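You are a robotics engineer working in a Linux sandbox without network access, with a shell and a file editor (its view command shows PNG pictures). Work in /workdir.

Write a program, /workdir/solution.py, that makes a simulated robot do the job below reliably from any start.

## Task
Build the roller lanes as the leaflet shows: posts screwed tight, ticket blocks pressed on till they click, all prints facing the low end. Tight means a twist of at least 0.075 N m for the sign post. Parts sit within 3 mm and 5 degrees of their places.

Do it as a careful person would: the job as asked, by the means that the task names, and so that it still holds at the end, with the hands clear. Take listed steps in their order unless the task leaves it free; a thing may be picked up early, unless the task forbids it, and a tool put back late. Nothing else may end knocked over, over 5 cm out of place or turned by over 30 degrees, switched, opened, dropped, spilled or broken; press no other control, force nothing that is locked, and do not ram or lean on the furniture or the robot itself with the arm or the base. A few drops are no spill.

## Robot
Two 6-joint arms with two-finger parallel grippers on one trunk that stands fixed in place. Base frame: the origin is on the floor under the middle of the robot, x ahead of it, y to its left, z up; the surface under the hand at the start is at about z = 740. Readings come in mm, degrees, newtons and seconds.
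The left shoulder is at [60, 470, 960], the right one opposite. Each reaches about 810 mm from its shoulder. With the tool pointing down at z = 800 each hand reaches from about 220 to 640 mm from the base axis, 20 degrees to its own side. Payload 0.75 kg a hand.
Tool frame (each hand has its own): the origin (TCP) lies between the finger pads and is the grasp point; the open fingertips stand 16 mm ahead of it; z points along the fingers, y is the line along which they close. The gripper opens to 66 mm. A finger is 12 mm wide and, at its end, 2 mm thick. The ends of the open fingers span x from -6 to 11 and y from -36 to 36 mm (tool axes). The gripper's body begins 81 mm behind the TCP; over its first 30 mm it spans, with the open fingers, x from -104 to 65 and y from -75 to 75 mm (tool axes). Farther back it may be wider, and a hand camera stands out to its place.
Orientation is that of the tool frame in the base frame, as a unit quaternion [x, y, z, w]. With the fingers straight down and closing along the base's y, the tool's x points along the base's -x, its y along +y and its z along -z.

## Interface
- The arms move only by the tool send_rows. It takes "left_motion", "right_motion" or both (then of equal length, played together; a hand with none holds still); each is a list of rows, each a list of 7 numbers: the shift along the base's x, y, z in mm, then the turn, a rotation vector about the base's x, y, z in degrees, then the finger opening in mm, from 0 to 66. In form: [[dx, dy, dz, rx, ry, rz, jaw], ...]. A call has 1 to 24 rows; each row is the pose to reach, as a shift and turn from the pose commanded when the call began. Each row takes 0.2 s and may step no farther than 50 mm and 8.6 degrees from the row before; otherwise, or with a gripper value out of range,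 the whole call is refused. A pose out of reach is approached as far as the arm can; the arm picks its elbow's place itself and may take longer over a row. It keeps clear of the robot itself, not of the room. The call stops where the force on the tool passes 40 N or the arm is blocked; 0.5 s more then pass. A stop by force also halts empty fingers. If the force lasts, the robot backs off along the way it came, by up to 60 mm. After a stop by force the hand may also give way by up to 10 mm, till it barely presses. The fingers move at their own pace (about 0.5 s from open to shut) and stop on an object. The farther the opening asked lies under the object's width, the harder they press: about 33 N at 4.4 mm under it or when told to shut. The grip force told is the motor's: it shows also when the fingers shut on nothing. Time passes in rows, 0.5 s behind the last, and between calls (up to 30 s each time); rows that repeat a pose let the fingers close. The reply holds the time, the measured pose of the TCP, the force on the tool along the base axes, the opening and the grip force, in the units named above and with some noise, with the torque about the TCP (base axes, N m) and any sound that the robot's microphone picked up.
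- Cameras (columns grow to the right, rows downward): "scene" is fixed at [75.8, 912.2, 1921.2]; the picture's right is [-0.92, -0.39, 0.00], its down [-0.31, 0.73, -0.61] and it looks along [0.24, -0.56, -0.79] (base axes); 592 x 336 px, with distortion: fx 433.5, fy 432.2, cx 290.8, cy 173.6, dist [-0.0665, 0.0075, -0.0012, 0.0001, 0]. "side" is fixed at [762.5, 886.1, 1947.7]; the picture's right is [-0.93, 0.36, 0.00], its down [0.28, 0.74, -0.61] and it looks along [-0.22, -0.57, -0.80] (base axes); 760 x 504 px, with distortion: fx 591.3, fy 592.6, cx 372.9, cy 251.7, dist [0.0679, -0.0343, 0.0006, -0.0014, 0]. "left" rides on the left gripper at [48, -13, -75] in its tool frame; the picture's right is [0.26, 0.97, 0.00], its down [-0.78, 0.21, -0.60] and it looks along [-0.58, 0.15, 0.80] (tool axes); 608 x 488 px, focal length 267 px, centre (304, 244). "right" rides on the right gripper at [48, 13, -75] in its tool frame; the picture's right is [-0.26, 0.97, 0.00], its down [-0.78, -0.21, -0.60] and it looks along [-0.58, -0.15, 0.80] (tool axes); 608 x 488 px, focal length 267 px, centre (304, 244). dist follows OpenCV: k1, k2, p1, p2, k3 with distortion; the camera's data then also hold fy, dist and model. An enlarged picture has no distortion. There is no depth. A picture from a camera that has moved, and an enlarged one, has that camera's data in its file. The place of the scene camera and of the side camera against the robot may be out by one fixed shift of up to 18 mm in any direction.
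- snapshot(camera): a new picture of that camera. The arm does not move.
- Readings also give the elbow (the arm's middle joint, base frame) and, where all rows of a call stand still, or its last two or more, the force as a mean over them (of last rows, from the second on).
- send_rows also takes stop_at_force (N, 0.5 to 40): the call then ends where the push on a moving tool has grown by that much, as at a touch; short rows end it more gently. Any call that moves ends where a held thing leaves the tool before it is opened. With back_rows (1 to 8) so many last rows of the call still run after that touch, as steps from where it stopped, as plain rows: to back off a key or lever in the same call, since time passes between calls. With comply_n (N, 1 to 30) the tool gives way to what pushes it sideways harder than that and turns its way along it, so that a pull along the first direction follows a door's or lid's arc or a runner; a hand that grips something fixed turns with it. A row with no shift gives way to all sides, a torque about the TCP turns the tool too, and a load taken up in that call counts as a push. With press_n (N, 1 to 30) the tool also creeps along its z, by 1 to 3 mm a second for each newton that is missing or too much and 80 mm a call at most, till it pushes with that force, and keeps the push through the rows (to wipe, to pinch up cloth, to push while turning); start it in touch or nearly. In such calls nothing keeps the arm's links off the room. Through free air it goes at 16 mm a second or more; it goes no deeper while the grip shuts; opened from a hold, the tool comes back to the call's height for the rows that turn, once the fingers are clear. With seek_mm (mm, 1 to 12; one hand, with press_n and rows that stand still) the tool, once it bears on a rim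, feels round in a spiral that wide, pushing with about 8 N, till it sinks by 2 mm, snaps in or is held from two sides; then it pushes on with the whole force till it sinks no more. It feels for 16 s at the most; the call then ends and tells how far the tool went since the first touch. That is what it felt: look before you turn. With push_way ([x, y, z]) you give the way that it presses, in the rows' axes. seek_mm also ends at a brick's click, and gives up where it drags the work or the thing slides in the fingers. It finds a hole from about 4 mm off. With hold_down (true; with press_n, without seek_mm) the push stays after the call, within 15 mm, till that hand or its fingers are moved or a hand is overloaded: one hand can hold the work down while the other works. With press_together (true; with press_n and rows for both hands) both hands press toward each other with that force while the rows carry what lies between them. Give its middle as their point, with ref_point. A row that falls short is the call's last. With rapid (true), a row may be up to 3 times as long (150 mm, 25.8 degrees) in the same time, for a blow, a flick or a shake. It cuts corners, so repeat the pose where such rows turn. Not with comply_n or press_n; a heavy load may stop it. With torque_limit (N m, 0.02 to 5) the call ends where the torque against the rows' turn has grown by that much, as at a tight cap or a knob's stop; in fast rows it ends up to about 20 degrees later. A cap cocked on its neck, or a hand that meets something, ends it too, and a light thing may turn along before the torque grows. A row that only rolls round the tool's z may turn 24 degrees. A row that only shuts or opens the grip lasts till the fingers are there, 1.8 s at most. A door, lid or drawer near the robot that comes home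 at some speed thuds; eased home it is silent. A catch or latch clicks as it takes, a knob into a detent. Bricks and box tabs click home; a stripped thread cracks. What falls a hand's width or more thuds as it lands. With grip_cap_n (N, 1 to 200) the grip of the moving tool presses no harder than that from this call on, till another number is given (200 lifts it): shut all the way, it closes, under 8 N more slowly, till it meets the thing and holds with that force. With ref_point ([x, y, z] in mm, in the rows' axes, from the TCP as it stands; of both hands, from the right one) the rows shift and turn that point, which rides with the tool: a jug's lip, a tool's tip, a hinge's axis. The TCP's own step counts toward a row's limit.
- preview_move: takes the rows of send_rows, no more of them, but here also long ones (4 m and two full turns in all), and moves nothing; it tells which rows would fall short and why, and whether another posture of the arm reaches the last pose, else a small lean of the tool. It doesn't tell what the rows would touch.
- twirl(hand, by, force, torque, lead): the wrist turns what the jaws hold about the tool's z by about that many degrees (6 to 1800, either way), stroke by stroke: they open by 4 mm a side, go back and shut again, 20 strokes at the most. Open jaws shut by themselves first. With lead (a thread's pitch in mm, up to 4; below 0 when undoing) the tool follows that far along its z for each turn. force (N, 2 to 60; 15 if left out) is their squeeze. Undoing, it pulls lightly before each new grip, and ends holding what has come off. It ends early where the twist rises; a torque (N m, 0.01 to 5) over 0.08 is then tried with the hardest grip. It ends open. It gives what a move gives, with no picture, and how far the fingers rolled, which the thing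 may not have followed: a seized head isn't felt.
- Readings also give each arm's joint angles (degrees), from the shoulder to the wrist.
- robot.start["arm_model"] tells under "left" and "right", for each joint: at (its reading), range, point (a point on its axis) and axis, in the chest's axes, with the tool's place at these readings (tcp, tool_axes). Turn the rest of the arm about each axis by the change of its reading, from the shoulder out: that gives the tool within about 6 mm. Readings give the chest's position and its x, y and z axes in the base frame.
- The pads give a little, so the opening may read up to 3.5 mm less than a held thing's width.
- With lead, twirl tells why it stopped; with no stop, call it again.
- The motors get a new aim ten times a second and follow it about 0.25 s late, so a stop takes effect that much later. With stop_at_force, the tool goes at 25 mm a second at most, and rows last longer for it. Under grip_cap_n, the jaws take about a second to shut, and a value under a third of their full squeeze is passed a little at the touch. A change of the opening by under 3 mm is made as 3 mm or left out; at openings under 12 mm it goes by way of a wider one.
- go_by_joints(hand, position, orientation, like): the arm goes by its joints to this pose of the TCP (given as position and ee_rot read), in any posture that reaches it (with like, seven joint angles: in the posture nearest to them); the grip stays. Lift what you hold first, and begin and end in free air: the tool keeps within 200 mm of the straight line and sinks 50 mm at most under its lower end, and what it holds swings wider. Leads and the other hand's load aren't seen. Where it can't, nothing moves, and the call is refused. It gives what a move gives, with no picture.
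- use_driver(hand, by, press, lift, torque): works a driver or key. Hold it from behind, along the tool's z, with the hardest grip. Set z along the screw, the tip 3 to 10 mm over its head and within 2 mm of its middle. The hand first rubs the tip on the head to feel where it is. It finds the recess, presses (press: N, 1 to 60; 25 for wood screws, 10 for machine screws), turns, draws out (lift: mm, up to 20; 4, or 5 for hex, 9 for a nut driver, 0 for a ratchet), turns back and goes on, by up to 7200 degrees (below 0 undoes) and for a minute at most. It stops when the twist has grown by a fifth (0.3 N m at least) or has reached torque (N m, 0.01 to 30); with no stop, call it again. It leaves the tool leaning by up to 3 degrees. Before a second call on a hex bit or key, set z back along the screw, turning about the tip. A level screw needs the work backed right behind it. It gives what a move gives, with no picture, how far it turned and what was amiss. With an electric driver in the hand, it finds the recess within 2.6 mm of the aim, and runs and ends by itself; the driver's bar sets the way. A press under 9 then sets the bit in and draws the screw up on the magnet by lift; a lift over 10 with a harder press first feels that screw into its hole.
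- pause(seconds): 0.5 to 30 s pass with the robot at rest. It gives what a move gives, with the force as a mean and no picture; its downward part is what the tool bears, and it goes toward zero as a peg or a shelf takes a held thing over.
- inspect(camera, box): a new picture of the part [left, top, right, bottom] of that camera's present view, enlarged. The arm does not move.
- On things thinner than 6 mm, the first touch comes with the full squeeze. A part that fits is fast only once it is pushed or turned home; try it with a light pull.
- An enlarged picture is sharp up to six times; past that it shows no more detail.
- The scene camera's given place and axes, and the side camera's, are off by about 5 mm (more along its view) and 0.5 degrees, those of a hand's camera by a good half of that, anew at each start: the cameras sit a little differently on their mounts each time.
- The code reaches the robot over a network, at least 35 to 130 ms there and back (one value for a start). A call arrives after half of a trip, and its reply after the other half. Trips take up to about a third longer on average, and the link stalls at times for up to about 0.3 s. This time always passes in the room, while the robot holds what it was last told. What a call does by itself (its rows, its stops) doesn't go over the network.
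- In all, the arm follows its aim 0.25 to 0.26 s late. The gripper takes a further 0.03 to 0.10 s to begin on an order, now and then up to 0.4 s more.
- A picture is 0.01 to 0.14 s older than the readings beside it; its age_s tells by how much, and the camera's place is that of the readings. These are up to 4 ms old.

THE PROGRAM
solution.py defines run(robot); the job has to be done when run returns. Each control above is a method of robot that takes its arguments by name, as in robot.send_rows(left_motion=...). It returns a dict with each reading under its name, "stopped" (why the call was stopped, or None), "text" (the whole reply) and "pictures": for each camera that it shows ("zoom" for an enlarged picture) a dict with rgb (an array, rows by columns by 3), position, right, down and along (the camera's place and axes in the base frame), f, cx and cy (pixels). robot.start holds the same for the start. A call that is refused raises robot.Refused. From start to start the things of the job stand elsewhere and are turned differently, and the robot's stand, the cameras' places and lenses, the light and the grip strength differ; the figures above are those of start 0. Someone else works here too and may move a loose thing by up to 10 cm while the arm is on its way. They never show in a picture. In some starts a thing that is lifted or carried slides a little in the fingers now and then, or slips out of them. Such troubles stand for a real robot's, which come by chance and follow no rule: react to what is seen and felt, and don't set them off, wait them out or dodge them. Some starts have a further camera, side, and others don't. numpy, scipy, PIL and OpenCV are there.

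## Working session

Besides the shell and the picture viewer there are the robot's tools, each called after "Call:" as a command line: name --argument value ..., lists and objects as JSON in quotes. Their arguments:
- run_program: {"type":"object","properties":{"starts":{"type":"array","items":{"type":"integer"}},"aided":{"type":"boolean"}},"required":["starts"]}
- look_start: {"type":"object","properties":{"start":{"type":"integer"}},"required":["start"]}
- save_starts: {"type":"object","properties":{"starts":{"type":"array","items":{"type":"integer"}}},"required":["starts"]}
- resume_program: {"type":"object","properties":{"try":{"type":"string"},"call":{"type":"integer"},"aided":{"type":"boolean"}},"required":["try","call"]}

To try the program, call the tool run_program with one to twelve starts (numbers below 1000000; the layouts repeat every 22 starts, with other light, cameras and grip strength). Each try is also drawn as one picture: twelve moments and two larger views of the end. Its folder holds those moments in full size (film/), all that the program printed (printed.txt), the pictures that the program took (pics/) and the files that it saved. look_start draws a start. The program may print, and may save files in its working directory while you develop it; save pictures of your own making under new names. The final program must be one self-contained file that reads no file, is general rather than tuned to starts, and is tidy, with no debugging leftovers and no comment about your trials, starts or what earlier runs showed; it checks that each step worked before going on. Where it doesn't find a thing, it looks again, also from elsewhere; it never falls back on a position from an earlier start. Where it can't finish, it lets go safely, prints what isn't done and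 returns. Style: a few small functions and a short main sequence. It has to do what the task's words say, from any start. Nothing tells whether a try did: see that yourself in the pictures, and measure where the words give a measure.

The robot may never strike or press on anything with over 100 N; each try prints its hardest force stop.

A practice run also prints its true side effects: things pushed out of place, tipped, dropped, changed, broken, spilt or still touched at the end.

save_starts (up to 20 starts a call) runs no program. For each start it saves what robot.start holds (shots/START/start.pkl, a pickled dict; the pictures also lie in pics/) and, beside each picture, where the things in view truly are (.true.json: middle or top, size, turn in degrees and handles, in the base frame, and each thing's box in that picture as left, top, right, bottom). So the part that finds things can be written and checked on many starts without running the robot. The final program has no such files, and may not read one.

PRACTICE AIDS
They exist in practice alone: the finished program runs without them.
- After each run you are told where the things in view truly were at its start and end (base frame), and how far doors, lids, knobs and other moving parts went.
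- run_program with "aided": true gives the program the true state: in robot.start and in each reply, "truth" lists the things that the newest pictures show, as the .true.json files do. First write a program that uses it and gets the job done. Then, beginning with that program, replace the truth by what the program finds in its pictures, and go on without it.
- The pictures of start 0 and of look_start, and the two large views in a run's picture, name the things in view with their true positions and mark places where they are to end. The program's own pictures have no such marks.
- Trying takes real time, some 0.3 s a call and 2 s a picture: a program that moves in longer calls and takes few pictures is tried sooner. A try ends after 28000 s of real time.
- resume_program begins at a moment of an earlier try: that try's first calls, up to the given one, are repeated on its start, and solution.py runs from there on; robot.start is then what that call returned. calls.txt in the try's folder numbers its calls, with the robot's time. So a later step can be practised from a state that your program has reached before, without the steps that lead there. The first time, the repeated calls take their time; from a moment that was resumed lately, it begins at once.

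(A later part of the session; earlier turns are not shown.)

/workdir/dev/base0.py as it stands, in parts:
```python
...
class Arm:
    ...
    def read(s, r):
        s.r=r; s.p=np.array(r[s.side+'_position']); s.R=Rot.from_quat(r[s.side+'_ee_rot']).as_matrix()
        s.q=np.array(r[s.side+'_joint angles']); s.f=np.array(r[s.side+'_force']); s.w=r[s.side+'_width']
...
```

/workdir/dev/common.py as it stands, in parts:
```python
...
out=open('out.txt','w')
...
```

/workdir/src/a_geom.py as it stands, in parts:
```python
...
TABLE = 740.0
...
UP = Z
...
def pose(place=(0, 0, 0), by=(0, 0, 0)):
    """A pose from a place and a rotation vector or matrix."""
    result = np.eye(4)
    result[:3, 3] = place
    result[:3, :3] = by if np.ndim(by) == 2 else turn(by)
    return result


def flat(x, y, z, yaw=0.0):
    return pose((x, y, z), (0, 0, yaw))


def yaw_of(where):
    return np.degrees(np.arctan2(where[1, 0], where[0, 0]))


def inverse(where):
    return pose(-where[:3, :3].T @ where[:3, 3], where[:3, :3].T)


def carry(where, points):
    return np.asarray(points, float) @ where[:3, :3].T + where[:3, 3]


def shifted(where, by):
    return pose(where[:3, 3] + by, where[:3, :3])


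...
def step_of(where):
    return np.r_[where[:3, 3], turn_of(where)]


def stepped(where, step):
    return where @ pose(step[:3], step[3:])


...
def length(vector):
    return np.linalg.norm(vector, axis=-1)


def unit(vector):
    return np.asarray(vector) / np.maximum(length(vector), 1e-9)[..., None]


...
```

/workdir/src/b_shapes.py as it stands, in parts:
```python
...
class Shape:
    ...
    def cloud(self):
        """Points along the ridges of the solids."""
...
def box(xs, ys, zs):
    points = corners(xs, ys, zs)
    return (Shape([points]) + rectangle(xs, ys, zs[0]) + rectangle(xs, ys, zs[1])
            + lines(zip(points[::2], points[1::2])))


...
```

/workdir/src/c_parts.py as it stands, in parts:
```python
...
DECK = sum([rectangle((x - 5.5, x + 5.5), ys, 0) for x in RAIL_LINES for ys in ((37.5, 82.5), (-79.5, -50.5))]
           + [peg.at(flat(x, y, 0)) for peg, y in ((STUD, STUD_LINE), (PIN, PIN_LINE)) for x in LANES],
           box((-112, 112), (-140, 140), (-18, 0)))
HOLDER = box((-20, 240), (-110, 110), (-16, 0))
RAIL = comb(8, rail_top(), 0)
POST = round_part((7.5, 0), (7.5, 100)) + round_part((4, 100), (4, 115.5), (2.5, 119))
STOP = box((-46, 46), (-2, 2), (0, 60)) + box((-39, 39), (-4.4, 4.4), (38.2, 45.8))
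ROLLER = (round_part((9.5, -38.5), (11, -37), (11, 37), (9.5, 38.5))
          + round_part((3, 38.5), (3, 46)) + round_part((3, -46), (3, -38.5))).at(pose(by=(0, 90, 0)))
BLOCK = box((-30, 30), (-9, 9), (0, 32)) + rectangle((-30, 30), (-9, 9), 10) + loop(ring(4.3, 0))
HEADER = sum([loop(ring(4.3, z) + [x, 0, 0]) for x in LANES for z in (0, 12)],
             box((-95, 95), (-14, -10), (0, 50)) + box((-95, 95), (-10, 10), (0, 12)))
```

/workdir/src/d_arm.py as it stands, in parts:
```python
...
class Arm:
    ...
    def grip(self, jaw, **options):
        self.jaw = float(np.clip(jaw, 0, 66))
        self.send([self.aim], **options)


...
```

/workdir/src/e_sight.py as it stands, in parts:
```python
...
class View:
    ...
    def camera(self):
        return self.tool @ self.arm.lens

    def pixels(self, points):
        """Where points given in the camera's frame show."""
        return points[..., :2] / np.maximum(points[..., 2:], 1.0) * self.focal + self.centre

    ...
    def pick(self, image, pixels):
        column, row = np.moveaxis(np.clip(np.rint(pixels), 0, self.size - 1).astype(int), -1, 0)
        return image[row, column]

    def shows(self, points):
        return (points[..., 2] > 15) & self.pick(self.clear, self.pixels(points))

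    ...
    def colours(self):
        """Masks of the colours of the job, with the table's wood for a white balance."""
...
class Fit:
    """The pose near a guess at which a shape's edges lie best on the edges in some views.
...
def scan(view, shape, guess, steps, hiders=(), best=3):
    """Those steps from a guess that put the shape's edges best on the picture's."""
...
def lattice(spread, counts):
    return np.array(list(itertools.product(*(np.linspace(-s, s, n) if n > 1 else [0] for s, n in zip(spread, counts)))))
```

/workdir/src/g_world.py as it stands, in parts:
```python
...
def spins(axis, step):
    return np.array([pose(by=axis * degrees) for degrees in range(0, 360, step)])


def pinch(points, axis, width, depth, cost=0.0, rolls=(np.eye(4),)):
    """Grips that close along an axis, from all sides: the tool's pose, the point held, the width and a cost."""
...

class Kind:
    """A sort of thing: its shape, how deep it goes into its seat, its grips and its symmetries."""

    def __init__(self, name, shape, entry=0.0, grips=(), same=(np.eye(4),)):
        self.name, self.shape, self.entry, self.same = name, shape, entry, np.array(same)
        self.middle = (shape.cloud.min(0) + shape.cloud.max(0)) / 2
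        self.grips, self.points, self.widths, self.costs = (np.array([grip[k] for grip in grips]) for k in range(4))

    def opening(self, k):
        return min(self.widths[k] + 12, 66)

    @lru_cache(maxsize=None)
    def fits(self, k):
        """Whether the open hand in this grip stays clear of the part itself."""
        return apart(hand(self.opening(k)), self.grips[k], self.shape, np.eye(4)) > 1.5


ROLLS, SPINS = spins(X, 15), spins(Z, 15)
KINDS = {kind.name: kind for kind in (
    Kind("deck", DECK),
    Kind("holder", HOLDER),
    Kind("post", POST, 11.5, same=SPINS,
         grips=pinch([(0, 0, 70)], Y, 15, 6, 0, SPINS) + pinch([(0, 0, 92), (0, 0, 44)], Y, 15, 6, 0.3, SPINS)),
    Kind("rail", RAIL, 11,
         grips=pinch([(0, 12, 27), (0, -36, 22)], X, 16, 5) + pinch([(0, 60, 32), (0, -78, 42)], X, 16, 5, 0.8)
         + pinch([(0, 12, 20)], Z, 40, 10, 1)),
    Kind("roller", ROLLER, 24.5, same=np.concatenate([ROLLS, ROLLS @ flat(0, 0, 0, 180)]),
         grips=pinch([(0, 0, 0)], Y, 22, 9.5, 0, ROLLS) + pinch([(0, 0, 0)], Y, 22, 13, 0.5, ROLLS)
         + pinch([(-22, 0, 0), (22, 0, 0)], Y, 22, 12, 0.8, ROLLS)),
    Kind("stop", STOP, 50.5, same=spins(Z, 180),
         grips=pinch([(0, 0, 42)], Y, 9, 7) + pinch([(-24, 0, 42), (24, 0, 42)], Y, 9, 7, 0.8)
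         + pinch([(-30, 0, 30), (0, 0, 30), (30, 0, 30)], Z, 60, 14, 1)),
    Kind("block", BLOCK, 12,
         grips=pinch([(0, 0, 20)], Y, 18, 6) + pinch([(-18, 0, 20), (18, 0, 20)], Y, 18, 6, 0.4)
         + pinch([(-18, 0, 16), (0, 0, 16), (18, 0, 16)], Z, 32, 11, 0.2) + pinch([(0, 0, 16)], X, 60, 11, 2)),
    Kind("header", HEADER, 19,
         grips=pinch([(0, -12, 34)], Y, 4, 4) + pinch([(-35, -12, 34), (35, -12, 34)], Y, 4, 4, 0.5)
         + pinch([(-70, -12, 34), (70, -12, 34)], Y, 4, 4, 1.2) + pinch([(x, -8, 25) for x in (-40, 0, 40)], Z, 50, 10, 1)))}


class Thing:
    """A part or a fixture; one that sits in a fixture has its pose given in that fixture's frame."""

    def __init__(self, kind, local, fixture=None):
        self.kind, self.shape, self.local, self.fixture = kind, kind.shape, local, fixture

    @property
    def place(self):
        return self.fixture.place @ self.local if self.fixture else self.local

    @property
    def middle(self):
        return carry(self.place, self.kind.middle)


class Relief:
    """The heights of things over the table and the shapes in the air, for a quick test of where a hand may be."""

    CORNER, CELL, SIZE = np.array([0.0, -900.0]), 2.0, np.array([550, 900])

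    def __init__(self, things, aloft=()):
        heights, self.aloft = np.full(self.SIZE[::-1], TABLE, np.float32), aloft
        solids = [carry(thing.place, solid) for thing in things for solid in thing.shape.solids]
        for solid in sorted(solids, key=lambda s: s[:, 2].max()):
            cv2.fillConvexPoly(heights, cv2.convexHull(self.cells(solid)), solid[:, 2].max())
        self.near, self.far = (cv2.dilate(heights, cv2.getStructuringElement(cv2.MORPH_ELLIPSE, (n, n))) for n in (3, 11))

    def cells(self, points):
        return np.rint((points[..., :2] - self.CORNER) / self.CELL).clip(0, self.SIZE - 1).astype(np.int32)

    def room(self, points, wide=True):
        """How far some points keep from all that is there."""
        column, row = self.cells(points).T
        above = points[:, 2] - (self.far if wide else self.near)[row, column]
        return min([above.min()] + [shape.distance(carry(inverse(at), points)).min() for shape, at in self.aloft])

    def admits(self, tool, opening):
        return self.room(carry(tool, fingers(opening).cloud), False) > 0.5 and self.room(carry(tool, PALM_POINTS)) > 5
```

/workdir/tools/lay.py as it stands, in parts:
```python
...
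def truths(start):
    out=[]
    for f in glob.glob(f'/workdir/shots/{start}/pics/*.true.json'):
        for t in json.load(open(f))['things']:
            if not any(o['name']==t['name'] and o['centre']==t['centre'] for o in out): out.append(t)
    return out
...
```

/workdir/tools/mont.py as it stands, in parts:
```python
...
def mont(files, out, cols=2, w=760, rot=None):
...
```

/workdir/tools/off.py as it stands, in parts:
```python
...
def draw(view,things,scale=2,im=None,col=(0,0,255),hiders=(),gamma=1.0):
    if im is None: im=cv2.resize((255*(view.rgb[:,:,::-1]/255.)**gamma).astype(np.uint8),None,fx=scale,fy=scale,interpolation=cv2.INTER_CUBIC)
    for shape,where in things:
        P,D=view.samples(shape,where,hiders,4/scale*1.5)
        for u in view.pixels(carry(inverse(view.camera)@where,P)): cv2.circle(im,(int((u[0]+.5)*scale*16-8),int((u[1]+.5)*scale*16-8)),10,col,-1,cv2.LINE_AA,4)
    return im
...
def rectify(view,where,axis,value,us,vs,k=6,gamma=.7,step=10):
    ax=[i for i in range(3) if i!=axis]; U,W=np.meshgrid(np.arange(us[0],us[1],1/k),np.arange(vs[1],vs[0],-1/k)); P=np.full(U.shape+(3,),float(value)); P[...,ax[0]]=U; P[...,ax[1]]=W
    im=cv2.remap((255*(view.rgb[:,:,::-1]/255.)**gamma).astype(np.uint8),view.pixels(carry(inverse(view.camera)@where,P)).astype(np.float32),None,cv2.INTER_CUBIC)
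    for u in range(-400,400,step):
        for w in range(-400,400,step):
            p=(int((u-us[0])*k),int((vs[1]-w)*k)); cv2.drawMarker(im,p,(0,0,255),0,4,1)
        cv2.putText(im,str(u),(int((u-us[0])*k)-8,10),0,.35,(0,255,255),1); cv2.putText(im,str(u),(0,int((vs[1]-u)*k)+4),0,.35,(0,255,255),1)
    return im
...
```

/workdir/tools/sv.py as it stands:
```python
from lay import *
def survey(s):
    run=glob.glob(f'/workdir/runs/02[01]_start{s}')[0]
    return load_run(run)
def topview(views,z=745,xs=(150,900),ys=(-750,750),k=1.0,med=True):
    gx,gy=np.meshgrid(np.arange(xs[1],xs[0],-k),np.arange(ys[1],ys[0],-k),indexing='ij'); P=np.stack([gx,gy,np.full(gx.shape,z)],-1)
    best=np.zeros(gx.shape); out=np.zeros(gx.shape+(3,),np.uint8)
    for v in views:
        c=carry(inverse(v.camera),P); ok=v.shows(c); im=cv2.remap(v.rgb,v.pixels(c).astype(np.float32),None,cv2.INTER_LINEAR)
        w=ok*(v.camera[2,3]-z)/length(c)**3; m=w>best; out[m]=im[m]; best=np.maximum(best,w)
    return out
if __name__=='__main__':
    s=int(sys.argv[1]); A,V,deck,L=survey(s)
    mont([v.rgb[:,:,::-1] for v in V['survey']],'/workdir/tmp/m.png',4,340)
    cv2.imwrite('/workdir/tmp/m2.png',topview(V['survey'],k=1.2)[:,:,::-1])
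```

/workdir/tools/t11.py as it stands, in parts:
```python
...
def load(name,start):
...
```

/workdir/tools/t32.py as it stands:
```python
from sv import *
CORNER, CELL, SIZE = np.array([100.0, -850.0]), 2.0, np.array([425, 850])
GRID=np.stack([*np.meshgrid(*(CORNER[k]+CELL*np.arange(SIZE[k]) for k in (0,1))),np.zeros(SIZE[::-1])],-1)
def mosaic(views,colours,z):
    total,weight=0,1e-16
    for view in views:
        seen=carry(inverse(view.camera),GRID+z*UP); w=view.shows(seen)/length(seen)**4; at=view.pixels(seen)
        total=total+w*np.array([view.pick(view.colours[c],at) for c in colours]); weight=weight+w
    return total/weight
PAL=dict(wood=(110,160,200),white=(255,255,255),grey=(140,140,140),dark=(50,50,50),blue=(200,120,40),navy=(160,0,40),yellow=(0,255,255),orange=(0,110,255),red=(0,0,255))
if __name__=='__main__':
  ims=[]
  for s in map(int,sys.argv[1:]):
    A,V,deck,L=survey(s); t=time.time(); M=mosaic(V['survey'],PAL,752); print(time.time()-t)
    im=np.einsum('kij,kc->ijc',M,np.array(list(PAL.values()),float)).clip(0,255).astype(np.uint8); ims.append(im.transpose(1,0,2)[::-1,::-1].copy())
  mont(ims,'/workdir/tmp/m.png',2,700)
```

View /workdir/tmp/m.png

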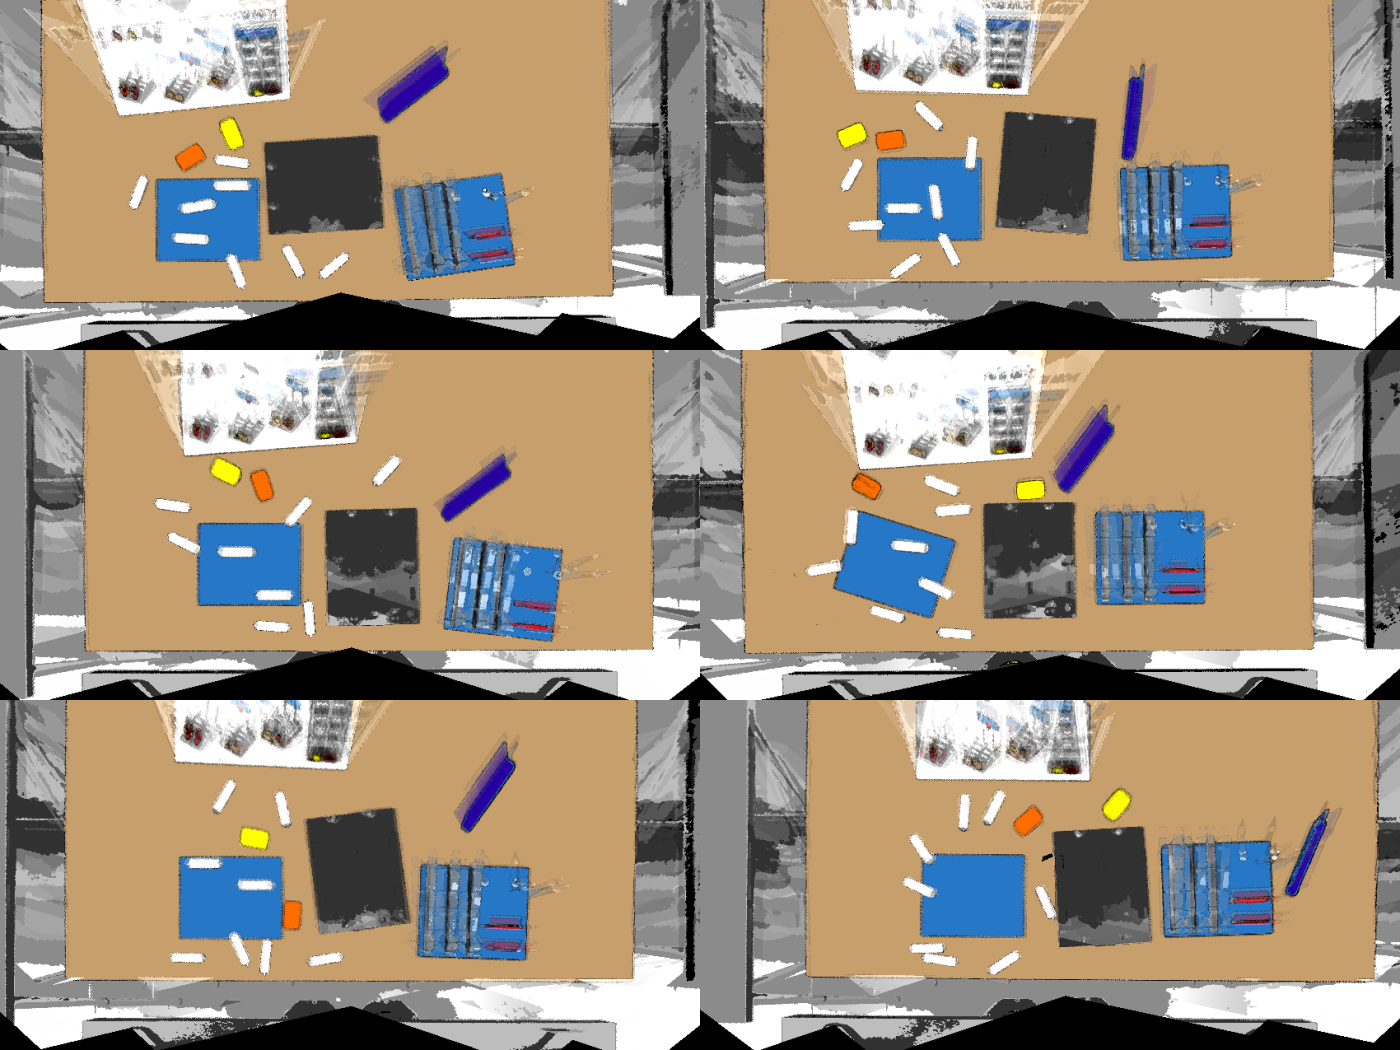

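```bash
cd /workdir && python3 - <<'EOF'
p='src/c_parts.py'; s=open(p).read()
s=s.replace("RAIL = comb","MAT = box((-100, 100), (-125, 125), (0, 6))\nRAIL = comb")
open(p,'w').write(s)
p='src/g_world.py'; s=open(p).read()
a=s.index('class Kind:'); b=s.index('    def opening(self, k)')
s=s[:a]+'''class Kind:
    """A sort of thing: its shape, its colours, the ways it can lie, its depth in its seat, grips and symmetries."""

    def __init__(self, name, shape, colours="", rests=((0, 0, 0),), entry=0.0, grips=(), same=(np.eye(4),)):
        self.name, self.shape, self.colours, self.entry, self.same = name, shape, colours.split(), entry, np.array(same)
        self.middle = (shape.cloud.min(0) + shape.cloud.max(0)) / 2
        self.rests = [pose(by=by) @ pose(-self.middle) for by in rests]
        self.rests = [shifted(rest, -carry(rest, shape.cloud)[:, 2].min() * UP) for rest in self.rests]
        self.grips, self.points, self.widths, self.costs = (np.array([grip[k] for grip in grips]) for k in range(4))

'''+s[b:]
a=s.index('ROLLS, SPINS'); b=s.index('class Thing:')
s=s[:a]+'''ROLLS, SPINS = spins(X, 15), spins(Z, 15)
BLOCK_GRIPS = (pinch([(0, 0, 20)], Y, 18, 6) + pinch([(-18, 0, 20), (18, 0, 20)], Y, 18, 6, 0.4)
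               + pinch([(-18, 0, 16), (0, 0, 16), (18, 0, 16)], Z, 32, 11, 0.2) + pinch([(0, 0, 16)], X, 60, 11, 2))
KINDS = {kind.name: kind for kind in (
    Kind("deck", DECK, "dark grey"),
    Kind("mat", MAT, "blue white"),
    Kind("holder", HOLDER, "blue grey dark red"),
    Kind("post", POST, "grey white dark", [90 * X], 11.5, same=SPINS,
         grips=pinch([(0, 0, 70)], Y, 15, 6, 0, SPINS) + pinch([(0, 0, 92), (0, 0, 44)], Y, 15, 6, 0.3, SPINS)),
    Kind("rail", RAIL, "grey dark", [0 * X, 90 * Y, -90 * Y], 11,
         grips=pinch([(0, 12, 27), (0, -36, 22)], X, 16, 5) + pinch([(0, 60, 32), (0, -78, 42)], X, 16, 5, 0.8)
         + pinch([(0, 12, 20)], Z, 40, 10, 1)),
    Kind("roller", ROLLER, "white", entry=24.5, same=np.concatenate([ROLLS, ROLLS @ flat(0, 0, 0, 180)]),
         grips=pinch([(0, 0, 0)], Y, 22, 9.5, 0, ROLLS) + pinch([(0, 0, 0)], Y, 22, 13, 0.5, ROLLS)
         + pinch([(-22, 0, 0), (22, 0, 0)], Y, 22, 12, 0.8, ROLLS)),
    Kind("stop", STOP, "red", [90 * X], 50.5, same=spins(Z, 180),
         grips=pinch([(0, 0, 42)], Y, 9, 7) + pinch([(-24, 0, 42), (24, 0, 42)], Y, 9, 7, 0.8)
         + pinch([(-30, 0, 30), (0, 0, 30), (30, 0, 30)], Z, 60, 14, 1)),
    Kind("yellow block", BLOCK, "yellow", [0 * X, 90 * X, 90 * Y], 12, BLOCK_GRIPS),
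    Kind("orange block", BLOCK, "orange", [0 * X, 90 * X, 90 * Y], 12, BLOCK_GRIPS),
    Kind("header", HEADER, "navy", [0 * X, 90 * X, -122 * X], 19,
         grips=pinch([(0, -12, 34)], Y, 4, 4) + pinch([(-35, -12, 34), (35, -12, 34)], Y, 4, 4, 0.5)
         + pinch([(-70, -12, 34), (70, -12, 34)], Y, 4, 4, 1.2) + pinch([(x, -8, 25) for x in (-40, 0, 40)], Z, 50, 10, 1)))}


'''+s[b:]
a=s.index('class Relief:'); b=s.index('    def room(')
s=s[:a]+'''CORNER, CELL, SIZE = np.array([100.0, -850.0]), 2.0, np.array([425, 850])
GRID = np.dstack([*np.meshgrid(*(CORNER[k] + CELL * np.arange(SIZE[k]) for k in (0, 1))), np.zeros(SIZE[::-1])])


def cells(points):
    return np.rint((points[..., :2] - CORNER) / CELL).clip(0, SIZE - 1).astype(np.int32)


def grown(image, by):
    return cv2.dilate(image, cv2.getStructuringElement(cv2.MORPH_ELLIPSE, (2 * round(by / CELL) + 1,) * 2))


def heights(things):
    result = np.full(SIZE[::-1], TABLE, np.float32)
    solids = [carry(thing.place, solid) for thing in things for solid in thing.shape.solids]
    for solid in sorted(solids, key=lambda s: s[:, 2].max()):
        cv2.fillConvexPoly(result, cv2.convexHull(cells(solid)), solid[:, 2].max())
    return result


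class Relief:
    """The heights of things over the table and the shapes in the air, for a quick test of where a hand may be."""

    def __init__(self, things, aloft=()):
        self.heights, self.aloft = heights(things), aloft
        self.near, self.far = grown(self.heights, 2), grown(self.heights, 10)

'''+s[b:].replace("self.cells(","cells(")
open(p,'w').write(s)
EOF
cat > src/h_find.py <<'EOF'


# ---------------------------------------------------------------- finding things

def mosaic(views, colours, z):
    """How much of some colours the views show over each cell of the table, at a height."""
    total, weight = 0.0, 1e-16
    for view in views:
        seen = carry(inverse(view.camera), GRID + z * UP)
        trust = view.shows(seen) / length(seen) ** 4
        total = total + trust * view.pick(np.any([view.colours[colour] for colour in colours], 0), view.pixels(seen))
        weight = weight + trust
    return (total / weight).astype(np.float32)


def best_cover(mask, points):
    """The flat pose at which the outline of some points covers a mask best, with least of the mask around it."""
    half, best = int(length(points[:, :2]).max() / CELL) + 8, (-np.inf, None)
    for yaw in np.arange(0, 180, 6):
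        inside = np.zeros((2 * half + 1,) * 2, np.float32)
        outline = cv2.convexHull(np.rint(carry(flat(0, 0, 0, yaw), points)[:, :2] / CELL + half).astype(np.int32))
        cv2.fillConvexPoly(inside, outline, 1)
        around = grown(inside, 14) - grown(inside, 4)
        score = cv2.filter2D(mask, -1, inside / inside.sum() - 0.8 * around / around.sum(), borderType=cv2.BORDER_CONSTANT)
        at = np.unravel_index(score.argmax(), score.shape)
        if score[at] > best[0]:
            best = score[at], flat(*GRID[at], yaw)
    return best


def consensus(views, shape, guess, hiders=(), count=3):
    """A shape's pose by the nearest views that show it, and how well they show it there."""
    def worth(view):
        seen = carry(inverse(view.camera) @ guess, shape.cloud)
        return view.shows(seen).mean() ** 2 / length(seen).mean()

    fits = []
    for view in sorted(views, key=worth)[-count:]:
        starts = [guess] + scan(view, shape, guess, lattice((6, 6, 0, 0, 0, 4), (7, 7, 1, 1, 1, 3)), hiders, 1)
        fits.append(max((Fit([view], shape, start, (4, 4, 3, 1, 2, 3), (5, 3, 2), hiders) for start in starts),
                        key=lambda fit: fit.count))
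    weights = np.array([fit.count * fit.share ** 2 for fit in fits]) + 1e-6
    step = np.average([step_of(inverse(guess) @ fit.place) for fit in fits], 0, weights)
    return np.average([fit.share for fit in fits], weights=[fit.count + 1e-6 for fit in fits]), stepped(guess, step)


def locate(views, kind, free, hiders=(), shape=None):
    """The best match for a kind of thing on the free cells of the table: how sure it is, and its pose."""
    found, shape = [], shape or kind.shape
    for rest in kind.rests:
        points = carry(rest, kind.shape.cloud)
        cover, where = best_cover(mosaic(views, kind.colours, TABLE + min(points[:, 2].max() * 0.7, 14)) * free, points)
        for flip in (0, 180):
            base = shifted(where, TABLE * UP) @ flat(0, 0, 0, flip)
            share, base = consensus(views, shape.at(rest), base, hiders)
            found.append((cover, share, base @ rest))
    return max(found, key=lambda f: 0.3 * f[0] + f[1]), found
EOF
cat > tools/t33.py <<'EOF'
from sv import *
def table_of(views):
    wood=cv2.morphologyEx((mosaic(views,['wood'],TABLE)>.7).astype(np.uint8),cv2.MORPH_OPEN,np.ones((7,7),np.uint8))
    n,lab,st,_=cv2.connectedComponentsWithStats(wood); keep=np.isin(lab,[k for k in range(1,n) if st[k,4]>4000])
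    hull=cv2.convexHull(np.argwhere(keep)[:,::-1].astype(np.int32)); m=np.zeros_like(wood); cv2.fillConvexPoly(m,hull,1); return m
if __name__=='__main__':
 for s in map(int,sys.argv[1:]):
    A,V,deck,L=survey(s); t0=time.time(); views=V['survey']; T=truths(s); g=lambda n:[t for t in T if t['name']==n]
    table=table_of(views); things=[]; row=[]
    for name in ['deck','mat','holder','header','yellow block','orange block']+['roller']*9:
        k=KINDS[name]; free=table*(heights([t for t in things if t.kind.name!='mat' or name=='holder'])<=TABLE)
        shape=None
        if name=='holder': shape=sum([RAIL.at(flat(x,0,0)) for x in (0,50,100)]+[POST.at(flat(x,40,0)) for x in (160,215)],HOLDER)
        (c,sh,p),al=locate(views,k,free,[(t.shape,t.place) for t in things if t.kind.name!='mat' and name not in('deck',)],shape); t=Thing(k,p); things.append(t)
        tr={'deck':'lane deck','header':'header sign','roller':'roller','holder':'side rail'}.get(name)
        e=''
        if tr:
            q=min(g(tr),key=lambda q:length(np.array(q['centre'][:2])-p[:2,3])); m=360 if name!='roller' else 180
            e=' e%s y%d'%(np.rint(p[:3,3]-[*q['centre'][:2],dict(deck=761,header=740,holder=756).get(name,q['centre'][2])]).astype(int),(yaw_of(p)-q['yaw']+m/2)%m-m/2)
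        row.append('%s %.2f %.2f%s %s'%(name[:3],c,sh,e,'' if name in('roller','mat') else np.array([a[1] for a in al])))
    print(s,'%.0fs'%(time.time()-t0),' | '.join(row),flush=True)
EOF
cd tools && python3 t33.py 0 9 19
```

```text
0 23s dec 0.94 0.91 e[ 1  6 -1] y0 [0.91 0.85] | mat 0.91 0.96  | hol 0.85 0.89 e[4 4 1] y0 [0.32 0.89] | hea 0.71 0.88 e[4 9 1] y0 [0.88 0.5  0.56 0.42 0.66 0.62] | yel 0.97 0.88 [0.46 0.45 0.82 0.88 0.26 0.28] | ora 0.97 0.79 [0.44 0.42 0.75 0.79 0.26 0.19] | rol 0.80 0.82 e[1 4 0] y1  | rol 0.78 0.85 e[ 1  8 -6] y0  | rol 0.77 0.79 e[-1  7  0] y3  | rol 0.77 0.81 e[-1  4 -3] y-1  | rol 0.77 0.84 e[-2  5 -5] y0  | rol 0.76 0.86 e[-4  7  0] y1  | rol 0.75 0.84 e[-1  4  0] y1  | rol 0.75 0.84 e[-1  8 -6] y0  | rol 0.72 0.45 e[204  22   0] y-79 
9 22s dec 0.96 0.84 e[-2  1 -1] y0 [0.75 0.84] | mat 0.82 0.86  | hol 0.86 0.87 e[-2  1  0] y0 [0.33 0.87] | hea 0.67 0.88 e[-2  1  1] y0 [0.88 0.6  0.59 0.51 0.64 0.53] | yel 0.97 0.79 [0.47 0.49 0.71 0.79 0.26 0.26] | ora 0.92 0.79 [0.4  0.39 0.78 0.79 0.32 0.39] | rol 0.80 0.86 e[-4  2  1] y0  | rol 0.80 0.89 e[-4  3  1] y0  | rol 0.77 0.83 e[-3  1  0] y1  | rol 0.76 0.82 e[-3  5 -5] y0  | rol 0.76 0.86 e[-6  5 -3] y1  | rol 0.76 0.79 e[-4  4 -6] y0  | rol 0.73 0.80 e[-3  4 -5] y0  | rol 0.71 0.81 e[-5  1  0] y0  | rol 0.71 0.44 e[ 55 109   0] y26 
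19 22s dec 0.93 0.93 e[ 4 -5 -1] y0 [0.85 0.93] | mat 0.92 0.92  | hol 0.85 0.81 e[ 1 -5  0] y0 [0.32 0.81] | hea 0.46 0.79 e[-6 -7  0] y0 [0.79 0.48 0.53 0.63 0.3  0.29] | yel 0.93 0.71 [0.46 0.49 0.71 0.71 0.17 0.14] | ora 0.96 0.80 [0.48 0.46 0.8  0.8  0.32 0.29] | rol 0.84 0.89 e[ 8 -6 -1] y0  | rol 0.79 0.79 e[ 7 -6  0] y0  | rol 0.78 0.87 e[ 6 -3  0] y0  | rol 0.73 0.79 e[11 -3 -5] y0  | rol 0.71 0.79 e[ 9 -5 -4] y2  | rol 0.71 0.48 e[ 224 -216    0] y29  | rol 0.70 0.88 e[ 6 -3  0] y0  | rol 0.69 0.53 e[104  68   1] y89  | rol 0.69 0.60 e[112  -2   0] y70 
```

```bash
cd /workdir && cat > src/h_find.py <<'EOF'


# ---------------------------------------------------------------- finding things

def mosaic(views, colours, z):
    """How much of some colours the views show over each cell of the table, at a height."""
    total, weight, grid = 0.0, 1e-16, np.float32(GRID + z * UP)
    for view in views:
        into = np.float32(inverse(view.camera))
        seen = cv2.transform(grid, into[:3])
        at = np.float32(view.pixels(seen))
        masks = np.uint8(np.dstack([view.clear, np.any([view.colours[colour] for colour in colours], 0)]))
        clear, coloured = cv2.split(cv2.remap(masks, at, None, cv2.INTER_NEAREST))
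        trust = clear * (seen[..., 2] > 15) / np.einsum("ijk,ijk->ij", seen, seen) ** 2
        total, weight = total + trust * coloured, weight + trust
    return np.float32(total / weight)


def patches(mask, least, area):
    """The parts of a mask that are at least so wide and so large."""
    wide = grown(1 - grown(1 - np.uint8(mask), least / 2), least / 2)
    _, labels, stats, _ = cv2.connectedComponentsWithStats(wide)
    return wide * (stats[labels, cv2.CC_STAT_AREA] * CELL ** 2 > area)


def filled(points, size=SIZE):
    return cv2.fillConvexPoly(np.zeros(size[::-1], np.float32), cv2.convexHull(np.int32(points)), 1)


def best_cover(mask, points):
    """The flat pose at which the outline of some points covers a mask best, with least of the mask around it."""
    half, best = int(length(points[:, :2]).max() / CELL) + 8, (-np.inf, None)
    for yaw in np.arange(0, 180, 6):
        inside = filled(np.rint(carry(flat(0, 0, 0, yaw), points)[:, :2] / CELL + half), (2 * half + 1,) * 2)
        around = grown(inside, 14) - grown(inside, 4)
        score = cv2.filter2D(mask, -1, inside / inside.sum() - 0.8 * around / around.sum(), borderType=0)
        at = np.unravel_index(score.argmax(), score.shape)
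        if score[at] > best[0]:
            best = score[at], flat(*GRID[at], yaw)
    return best


def consensus(views, shape, guess, hiders=(), count=3):
    """How well the nearest views show a shape near a guess, and the pose that they give it."""
    def worth(view):
        seen = carry(inverse(view.camera) @ guess, shape.cloud)
        return view.shows(seen).mean() ** 2 / length(seen).mean()

    fits = []
    for view in sorted(views, key=worth)[-count:]:
        starts = [guess] + scan(view, shape, guess, lattice((6, 6, 0, 0, 0, 4), (7, 7, 1, 1, 1, 3)), hiders, 1)
        fits.append(max((Fit([view], shape, start, (4, 4, 3, 1, 2, 3), (5, 3, 2), hiders) for start in starts),
                        key=lambda fit: fit.count))
    weights = np.array([fit.count * fit.share ** 2 for fit in fits]) + 1e-6
    step = np.average([step_of(inverse(guess) @ fit.place) for fit in fits], 0, weights)
    return np.average([fit.share for fit in fits], weights=[fit.count + 1e-6 for fit in fits]), stepped(guess, step)


def locate(views, kind, shape, free, ground=TABLE, hiders=()):
    """Gives the places where things of a kind lie on the free cells of the table, the plainest first."""
    outlines = [carry(rest, kind.shape.cloud) for rest in kind.rests]
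    masks = [mosaic(views, kind.colours, TABLE + min(0.7 * points[:, 2].max(), 14)) for points in outlines]
    for misses in range(4):
        while True:
            found = []
            for rest, points, mask in zip(kind.rests, outlines, masks):
                cover, where = best_cover(mask * free, points)
                under = filled(cells(carry(where, points)))
                for flip in (0, 180):
                    base = where @ flat(0, 0, np.average(ground + 0 * under, weights=under), flip)
                    share, base = consensus(views, shape.at(rest), base, hiders)
                    found.append((share + 0.3 * cover, share, cover, base @ rest, under))
            _, share, cover, place, under = max(found, key=lambda f: f[0])
            free = free * (1 - grown(under, 2))
            locate.last = share, cover
            if share < 0.58 or cover < 0.3:
                break
            yield place
EOF
cat > tools/t33.py <<'EOF'
from sv import *
STOCK=[('rail',flat(x,0,0)) for x in (0,50,100)]+[('post',flat(x,40,0)) for x in (160,215)]+[('stop',flat(185,y,-12)) for y in (-35,-85)]
def find_all(views,row):
    wood=mosaic(views,['wood'],TABLE)>.5; table=filled(np.argwhere(patches(wood,14,16000))[:,::-1]); things=[]; floor=None
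    for name,n in [('deck',1),('mat',1),('holder',1),('header',1),('yellow block',1),('orange block',1),('roller',8)]:
        k=KINDS[name]; free=table*(heights([t for t in things if t.kind.name!='mat' or name=='holder'])<=TABLE); shape=k.shape
        if name=='header':
            other=patches(table*~wood*(grown(heights(things),10)<=TABLE),60,20000); floor=TABLE+2*CELL*cv2.distanceTransform(other,cv2.DIST_L2,3)
        if floor is not None: free=free*(1-grown(other,6))
        if name=='holder': shape=sum([KINDS[a].shape.at(b) for a,b in STOCK[:5]],HOLDER)
        got=0
        for p in itertools.islice(locate(views,k,shape,free,heights([t for t in things if t.kind.name=='mat']),[(t.shape,t.place) for t in things if t.kind.name!='mat']),n):
            t=Thing(k,p); things.append(t); row.append((name,p,*locate.last)); got+=1
        if got<n: print('MISSING',name,n-got,locate.last)
        if name=='holder': things+=[Thing(KINDS[a],b,t) for a,b in STOCK]
    return things,table,floor
if __name__=='__main__':
 for s in map(int,sys.argv[1:]):
    A,V,deck,L=survey(s); t0=time.time(); views=V['survey']; T=truths(s); g=lambda n:[t for t in T if t['name']==n]; row=[]; out=[]
    things,table,floor=find_all(views,row); off=None; er=[]
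    for name,p,sh,c in row:
        tr={'deck':'lane deck','header':'header sign','roller':'roller','holder':'side rail'}.get(name); e=''
        if tr:
            q=min(g(tr),key=lambda q:length(np.array(q['centre'][:2])-p[:2,3])); m=360 if name!='roller' else 180
            d=p[:3,3]-[*q['centre'][:2],dict(deck=761,header=740,holder=756).get(name,q['centre'][2])]; off=d if off is None else off; y=(yaw_of(p)-q['yaw']+m/2)%m-m/2
            e=' e%s y%d'%(np.rint(d-off).astype(int),y)
        if name=='roller': er.append([sh,c,length((d-off)[:2]),abs(d[2]),abs(y)])
        else: out.append('%s %.2f %.2f%s'%(name[:3],c,sh,e if name!='deck' else ' y%d'%y)+(' up%d'%abs(p[2,:3]).argmax() if 'block' in name else ''))
    er=np.array(er); print(s,'%.0fs'%(time.time()-t0),'|'.join(out),'|rol',er.min(0)[:2],er.max(0)[2:],flush=True)
    pickle.dump(dict(things=[(t.kind.name,t.place) for t in things if not t.fixture],table=table,floor=floor),open(f'/workdir/tmp/world_{s}.pkl','wb'))
EOF
cd tools && (OMP_NUM_THREADS=1 python3 t33.py 0 1 2 3 4 5 6 7 8 9 > /tmp/a.txt & OMP_NUM_THREADS=1 python3 t33.py 10 11 12 13 14 15 16 17 18 19 > /tmp/b.txt; wait; cat /tmp/a.txt /tmp/b.txt)
```

```text
0 14s dec 0.94 0.91 y0|mat 0.91 0.96|hol 0.85 0.89 e[ 2 -2  2] y0|hea 0.71 0.88 e[3 3 1] y0|yel 0.97 0.88 up1|ora 0.97 0.79 up1 |rol [0.79 0.75] [5.04 1.83 3.12]
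MISSING header 1 (np.float64(0.23047560550110935), np.float32(0.0026753205))
1 18s dec 0.96 0.92 y0|mat 0.85 0.86|hol 0.85 0.81 e[3 0 3] y0|yel 0.92 0.82 up1|ora 0.88 0.86 up1 |rol [0.81 0.72] [4.84 4.63 1.7 ]
2 14s dec 0.96 0.93 y0|mat 0.88 0.85|hol 0.84 0.83 e[-3  1  2] y0|hea 0.66 0.82 e[-6  3  2] y0|yel 0.93 0.85 up1|ora 0.92 0.86 up1 |rol [0.83 0.71] [4.37 3.4  3.09]
3 14s dec 0.95 0.87 y0|mat 0.88 0.89|hol 0.83 0.88 e[ 0 -2  1] y0|hea 0.74 0.88 e[0 1 2] y0|yel 0.97 0.82 up1|ora 0.97 0.83 up1 |rol [0.73 0.74] [3.53 3.08 2.1 ]
4 14s dec 0.97 0.86 y0|mat 0.91 0.91|hol 0.87 0.87 e[-1 -1  0] y0|hea 0.79 0.83 e[-2 -1  1] y0|yel 0.94 0.91 up1|ora 0.95 0.87 up1 |rol [0.82 0.75] [7.64 3.07 1.37]
5 14s dec 0.95 0.93 y0|mat 0.92 0.98|hol 0.84 0.87 e[-2 -1  1] y0|hea 0.52 0.95 e[-7 -3  1] y0|yel 0.95 0.84 up1|ora 0.95 0.83 up1 |rol [0.8  0.72] [5.32 1.73 1.68]
6 12s dec 0.94 0.88 y0|mat 0.93 0.94|hol 0.86 0.82 e[-3 -1  0] y0|hea 0.66 0.78 e[-4 -4  0] y0|yel 0.96 0.76 up1|ora 0.94 0.91 up1 |rol [0.86 0.75] [5.8  1.03 0.97]
7 14s dec 0.97 0.86 y0|mat 0.89 0.96|hol 0.88 0.89 e[ 1 -1  1] y0|hea 0.80 0.83 e[ 0 -1  1] y0|yel 0.94 0.75 up1|ora 0.97 0.82 up1 |rol [0.81 0.75] [2.28 3.4  1.68]
8 13s dec 0.95 0.89 y0|mat 0.86 0.89|hol 0.86 0.85 e[1 0 2] y0|hea 0.61 0.86 e[4 2 1] y0|yel 0.97 0.75 up1|ora 0.96 0.77 up1 |rol [0.82 0.74] [2.55 1.62 1.84]
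9 14s dec 0.96 0.84 y0|mat 0.82 0.86|hol 0.86 0.87 e[0 0 1] y0|hea 0.67 0.88 e[0 0 1] y0|yel 0.97 0.79 up1|ora 0.92 0.79 up1 |rol [0.81 0.71] [4.33 3.   2.02]
10 14s dec 0.94 0.93 y0|mat 0.89 0.94|hol 0.84 0.85 e[-3  1  1] y0|hea 0.66 0.85 e[-6 -3  1] y0|yel 0.91 0.77 up1|ora 0.73 0.91 up1 |rol [0.83 0.71] [4.91 3.12 1.29]
11 13s dec 0.96 0.91 y0|mat 0.93 0.91|hol 0.86 0.82 e[-1  0  2] y0|hea 0.43 0.98 e[ 2 -1  2] y0|yel 0.97 0.80 up1|ora 0.97 0.92 up1 |rol [0.86 0.66] [3.68 2.23 4.  ]
12 14s dec 0.94 0.90 y0|mat 0.88 0.92|hol 0.82 0.86 e[1 0 3] y0|hea 0.65 0.93 e[3 2 3] y0|yel 0.84 0.75 up2|ora 0.91 0.81 up1 |rol [0.81 0.68] [6.31 2.91 3.08]
13 14s dec 0.96 0.87 y0|mat 0.86 0.93|hol 0.86 0.85 e[ 1 -1  1] y0|hea 0.46 0.86 e[ 3 -1  2] y0|yel 0.94 0.88 up1|ora 0.93 0.83 up1 |rol [0.83 0.72] [4.71 3.38 1.29]
14 14s dec 0.95 0.82 y0|mat 0.88 0.91|hol 0.86 0.89 e[-2  0  1] y0|hea 0.45 0.78 e[ 2 -4  0] y-1|yel 0.96 0.87 up1|ora 0.95 0.80 up1 |rol [0.82 0.69] [6.91 3.69 1.97]
15 14s dec 0.96 0.97 y0|mat 0.91 0.92|hol 0.84 0.89 e[1 0 1] y0|hea 0.76 0.92 e[ 0 -1  0] y0|yel 0.93 0.82 up1|ora 0.96 0.78 up1 |rol [0.82 0.71] [4.11 2.28 2.14]
16 13s dec 0.94 0.89 y0|mat 0.92 0.90|hol 0.81 0.82 e[-1  1  2] y0|hea 0.78 0.72 e[ 0 -2  1] y0|yel 0.97 0.89 up1|ora 0.96 0.92 up1 |rol [0.81 0.73] [1.94 1.58 1.97]
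17 13s dec 0.95 0.92 y0|mat 0.91 0.93|hol 0.86 0.82 e[-1 -1  1] y0|hea 0.37 0.63 e[30  8 20] y179|yel 0.98 0.83 up1|ora 0.96 0.82 up1 |rol [0.83 0.74] [3.85 2.62 3.18]
18 13s dec 0.95 0.86 y0|mat 0.93 0.98|hol 0.85 0.88 e[ 0 -1  0] y0|hea 0.71 0.85 e[ 17 -29  19] y0|yel 0.95 0.78 up1|ora 0.93 0.84 up1 |rol [0.82 0.73] [2.58 1.44 1.15]
19 14s dec 0.93 0.93 y0|mat 0.92 0.92|hol 0.85 0.81 e[-2  0  1] y0|hea 0.46 0.79 e[-10  -2   1] y0|yel 0.93 0.71 up1|ora 0.96 0.80 up1 |rol [0.78 0.61] [8.12 2.32 2.42]
```

```bash
cd /workdir/tools && cat > t34.py <<'EOF'
from sv import *
ims=[]
for s in (1,17,18):
    A,V,deck,L=survey(s); T=truths(s); h=[t for t in T if t['name']=='header sign'][0]; g=flat(*h['centre'][:2],740,h['yaw'])@flat(0,2,0)
    def worth(view):
        seen = carry(inverse(view.camera) @ g, HEADER.cloud)
        return view.shows(seen).mean() ** 2 / length(seen).mean()
    for v in sorted(V['survey'],key=worth)[-3:]:
        sh,p=consensus([v],HEADER,g); im=draw(v,[(HEADER,p)],2); c=(v.pixels(carry(inverse(v.camera),p[:3,3]))*2).astype(int)
        im=cv2.copyMakeBorder(im,200,200,200,200,0)[c[1]+60:c[1]+340,c[0]:c[0]+400].copy(); cv2.putText(im,'%d %.2f'%(s,sh),(5,20),0,.6,(0,255,255),2); ims.append(im)
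    m=mosaic(V['survey'],['navy'],754); c=cells(g[:3,3]); ims.append(cv2.cvtColor(np.uint8(255*m[c[1]-70:c[1]+70,c[0]-70:c[0]+70].T[::-1,::-1]),cv2.COLOR_GRAY2BGR)[20:-20])
mont(ims,'/workdir/tmp/m.png',4,340)
EOF
python3 t34.py
```

```text
(no output)
```

View /workdir/tmp/m.png

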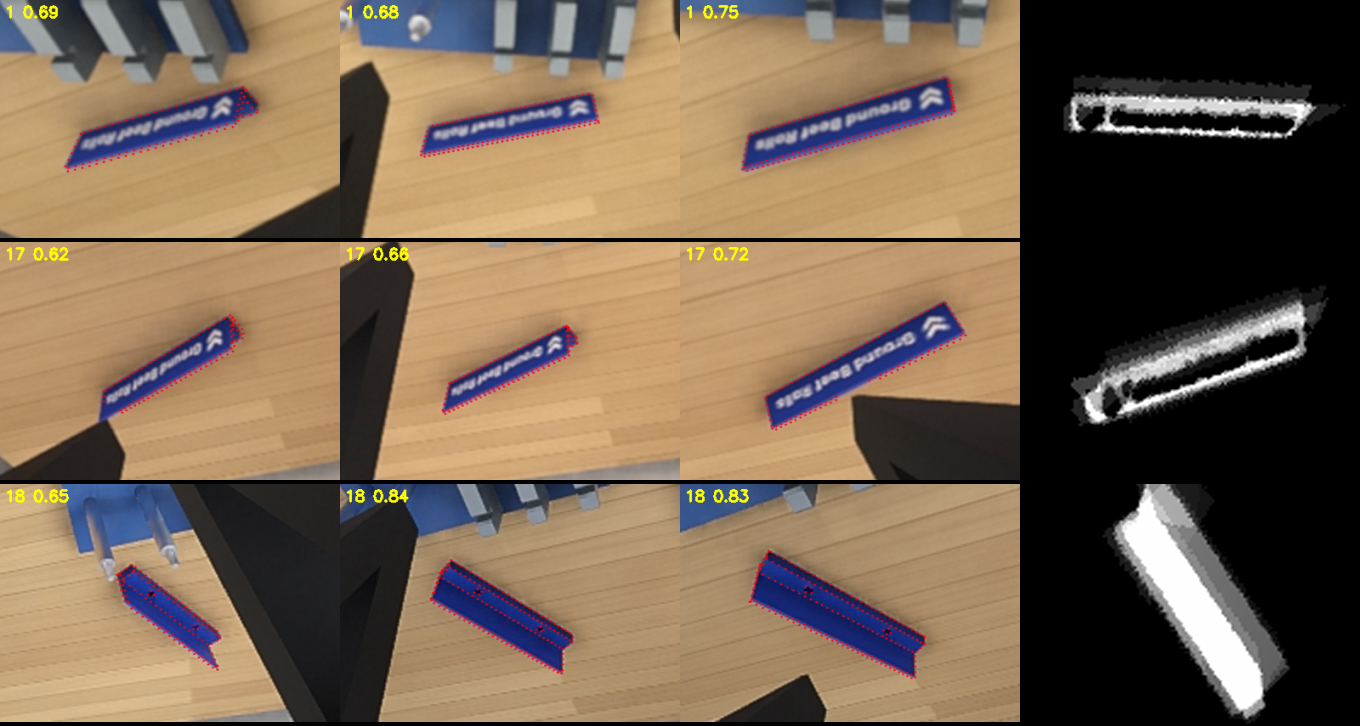

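```bash
cd /workdir/tools && cat > t35.py <<'EOF'
from sv import *
rows=[]
for s in range(20):
    A,V,deck,L=survey(s); W=pickle.load(open(f'/workdir/tmp/world_{s}.pkl','rb')); row=[]
    for name,p in W['things']:
        if 'block' not in name: continue
        for ax,val,n,us,vs in ((1,-9,-Y,(-32,32),(-2,34)),(1,9,Y,(-32,32),(-2,34)),(2,0,-Z,(-32,32),(-18,18)),(2,32,Z,(-32,32),(-18,18))):
            c=carry(p,np.array([0,0,16])+n*(9 if ax==1 else 16))
            def q(v):
                d=v.camera[:3,3]-c; return v.shows(carry(inverse(v.camera)@p,BLOCK.cloud)).mean()**4*(unit(d)@(p[:3,:3]@n))/length(d)**2
            v=max(V['survey'],key=q)
            if q(v)<1e-6: row.append(np.zeros((54,96,3),np.uint8)); continue
            sh,pp=consensus([v],BLOCK,p); row.append(rectify(v,pp,ax,val,us,vs,1.5,1,1000))
    rows.append(np.hstack(row))
cv2.imwrite('/workdir/tmp/m.png',np.hstack([np.vstack(rows[:10]),np.full((540,10,3),255,np.uint8),np.vstack(rows[10:])]))
EOF
python3 t35.py
```

```text
(no output)
```

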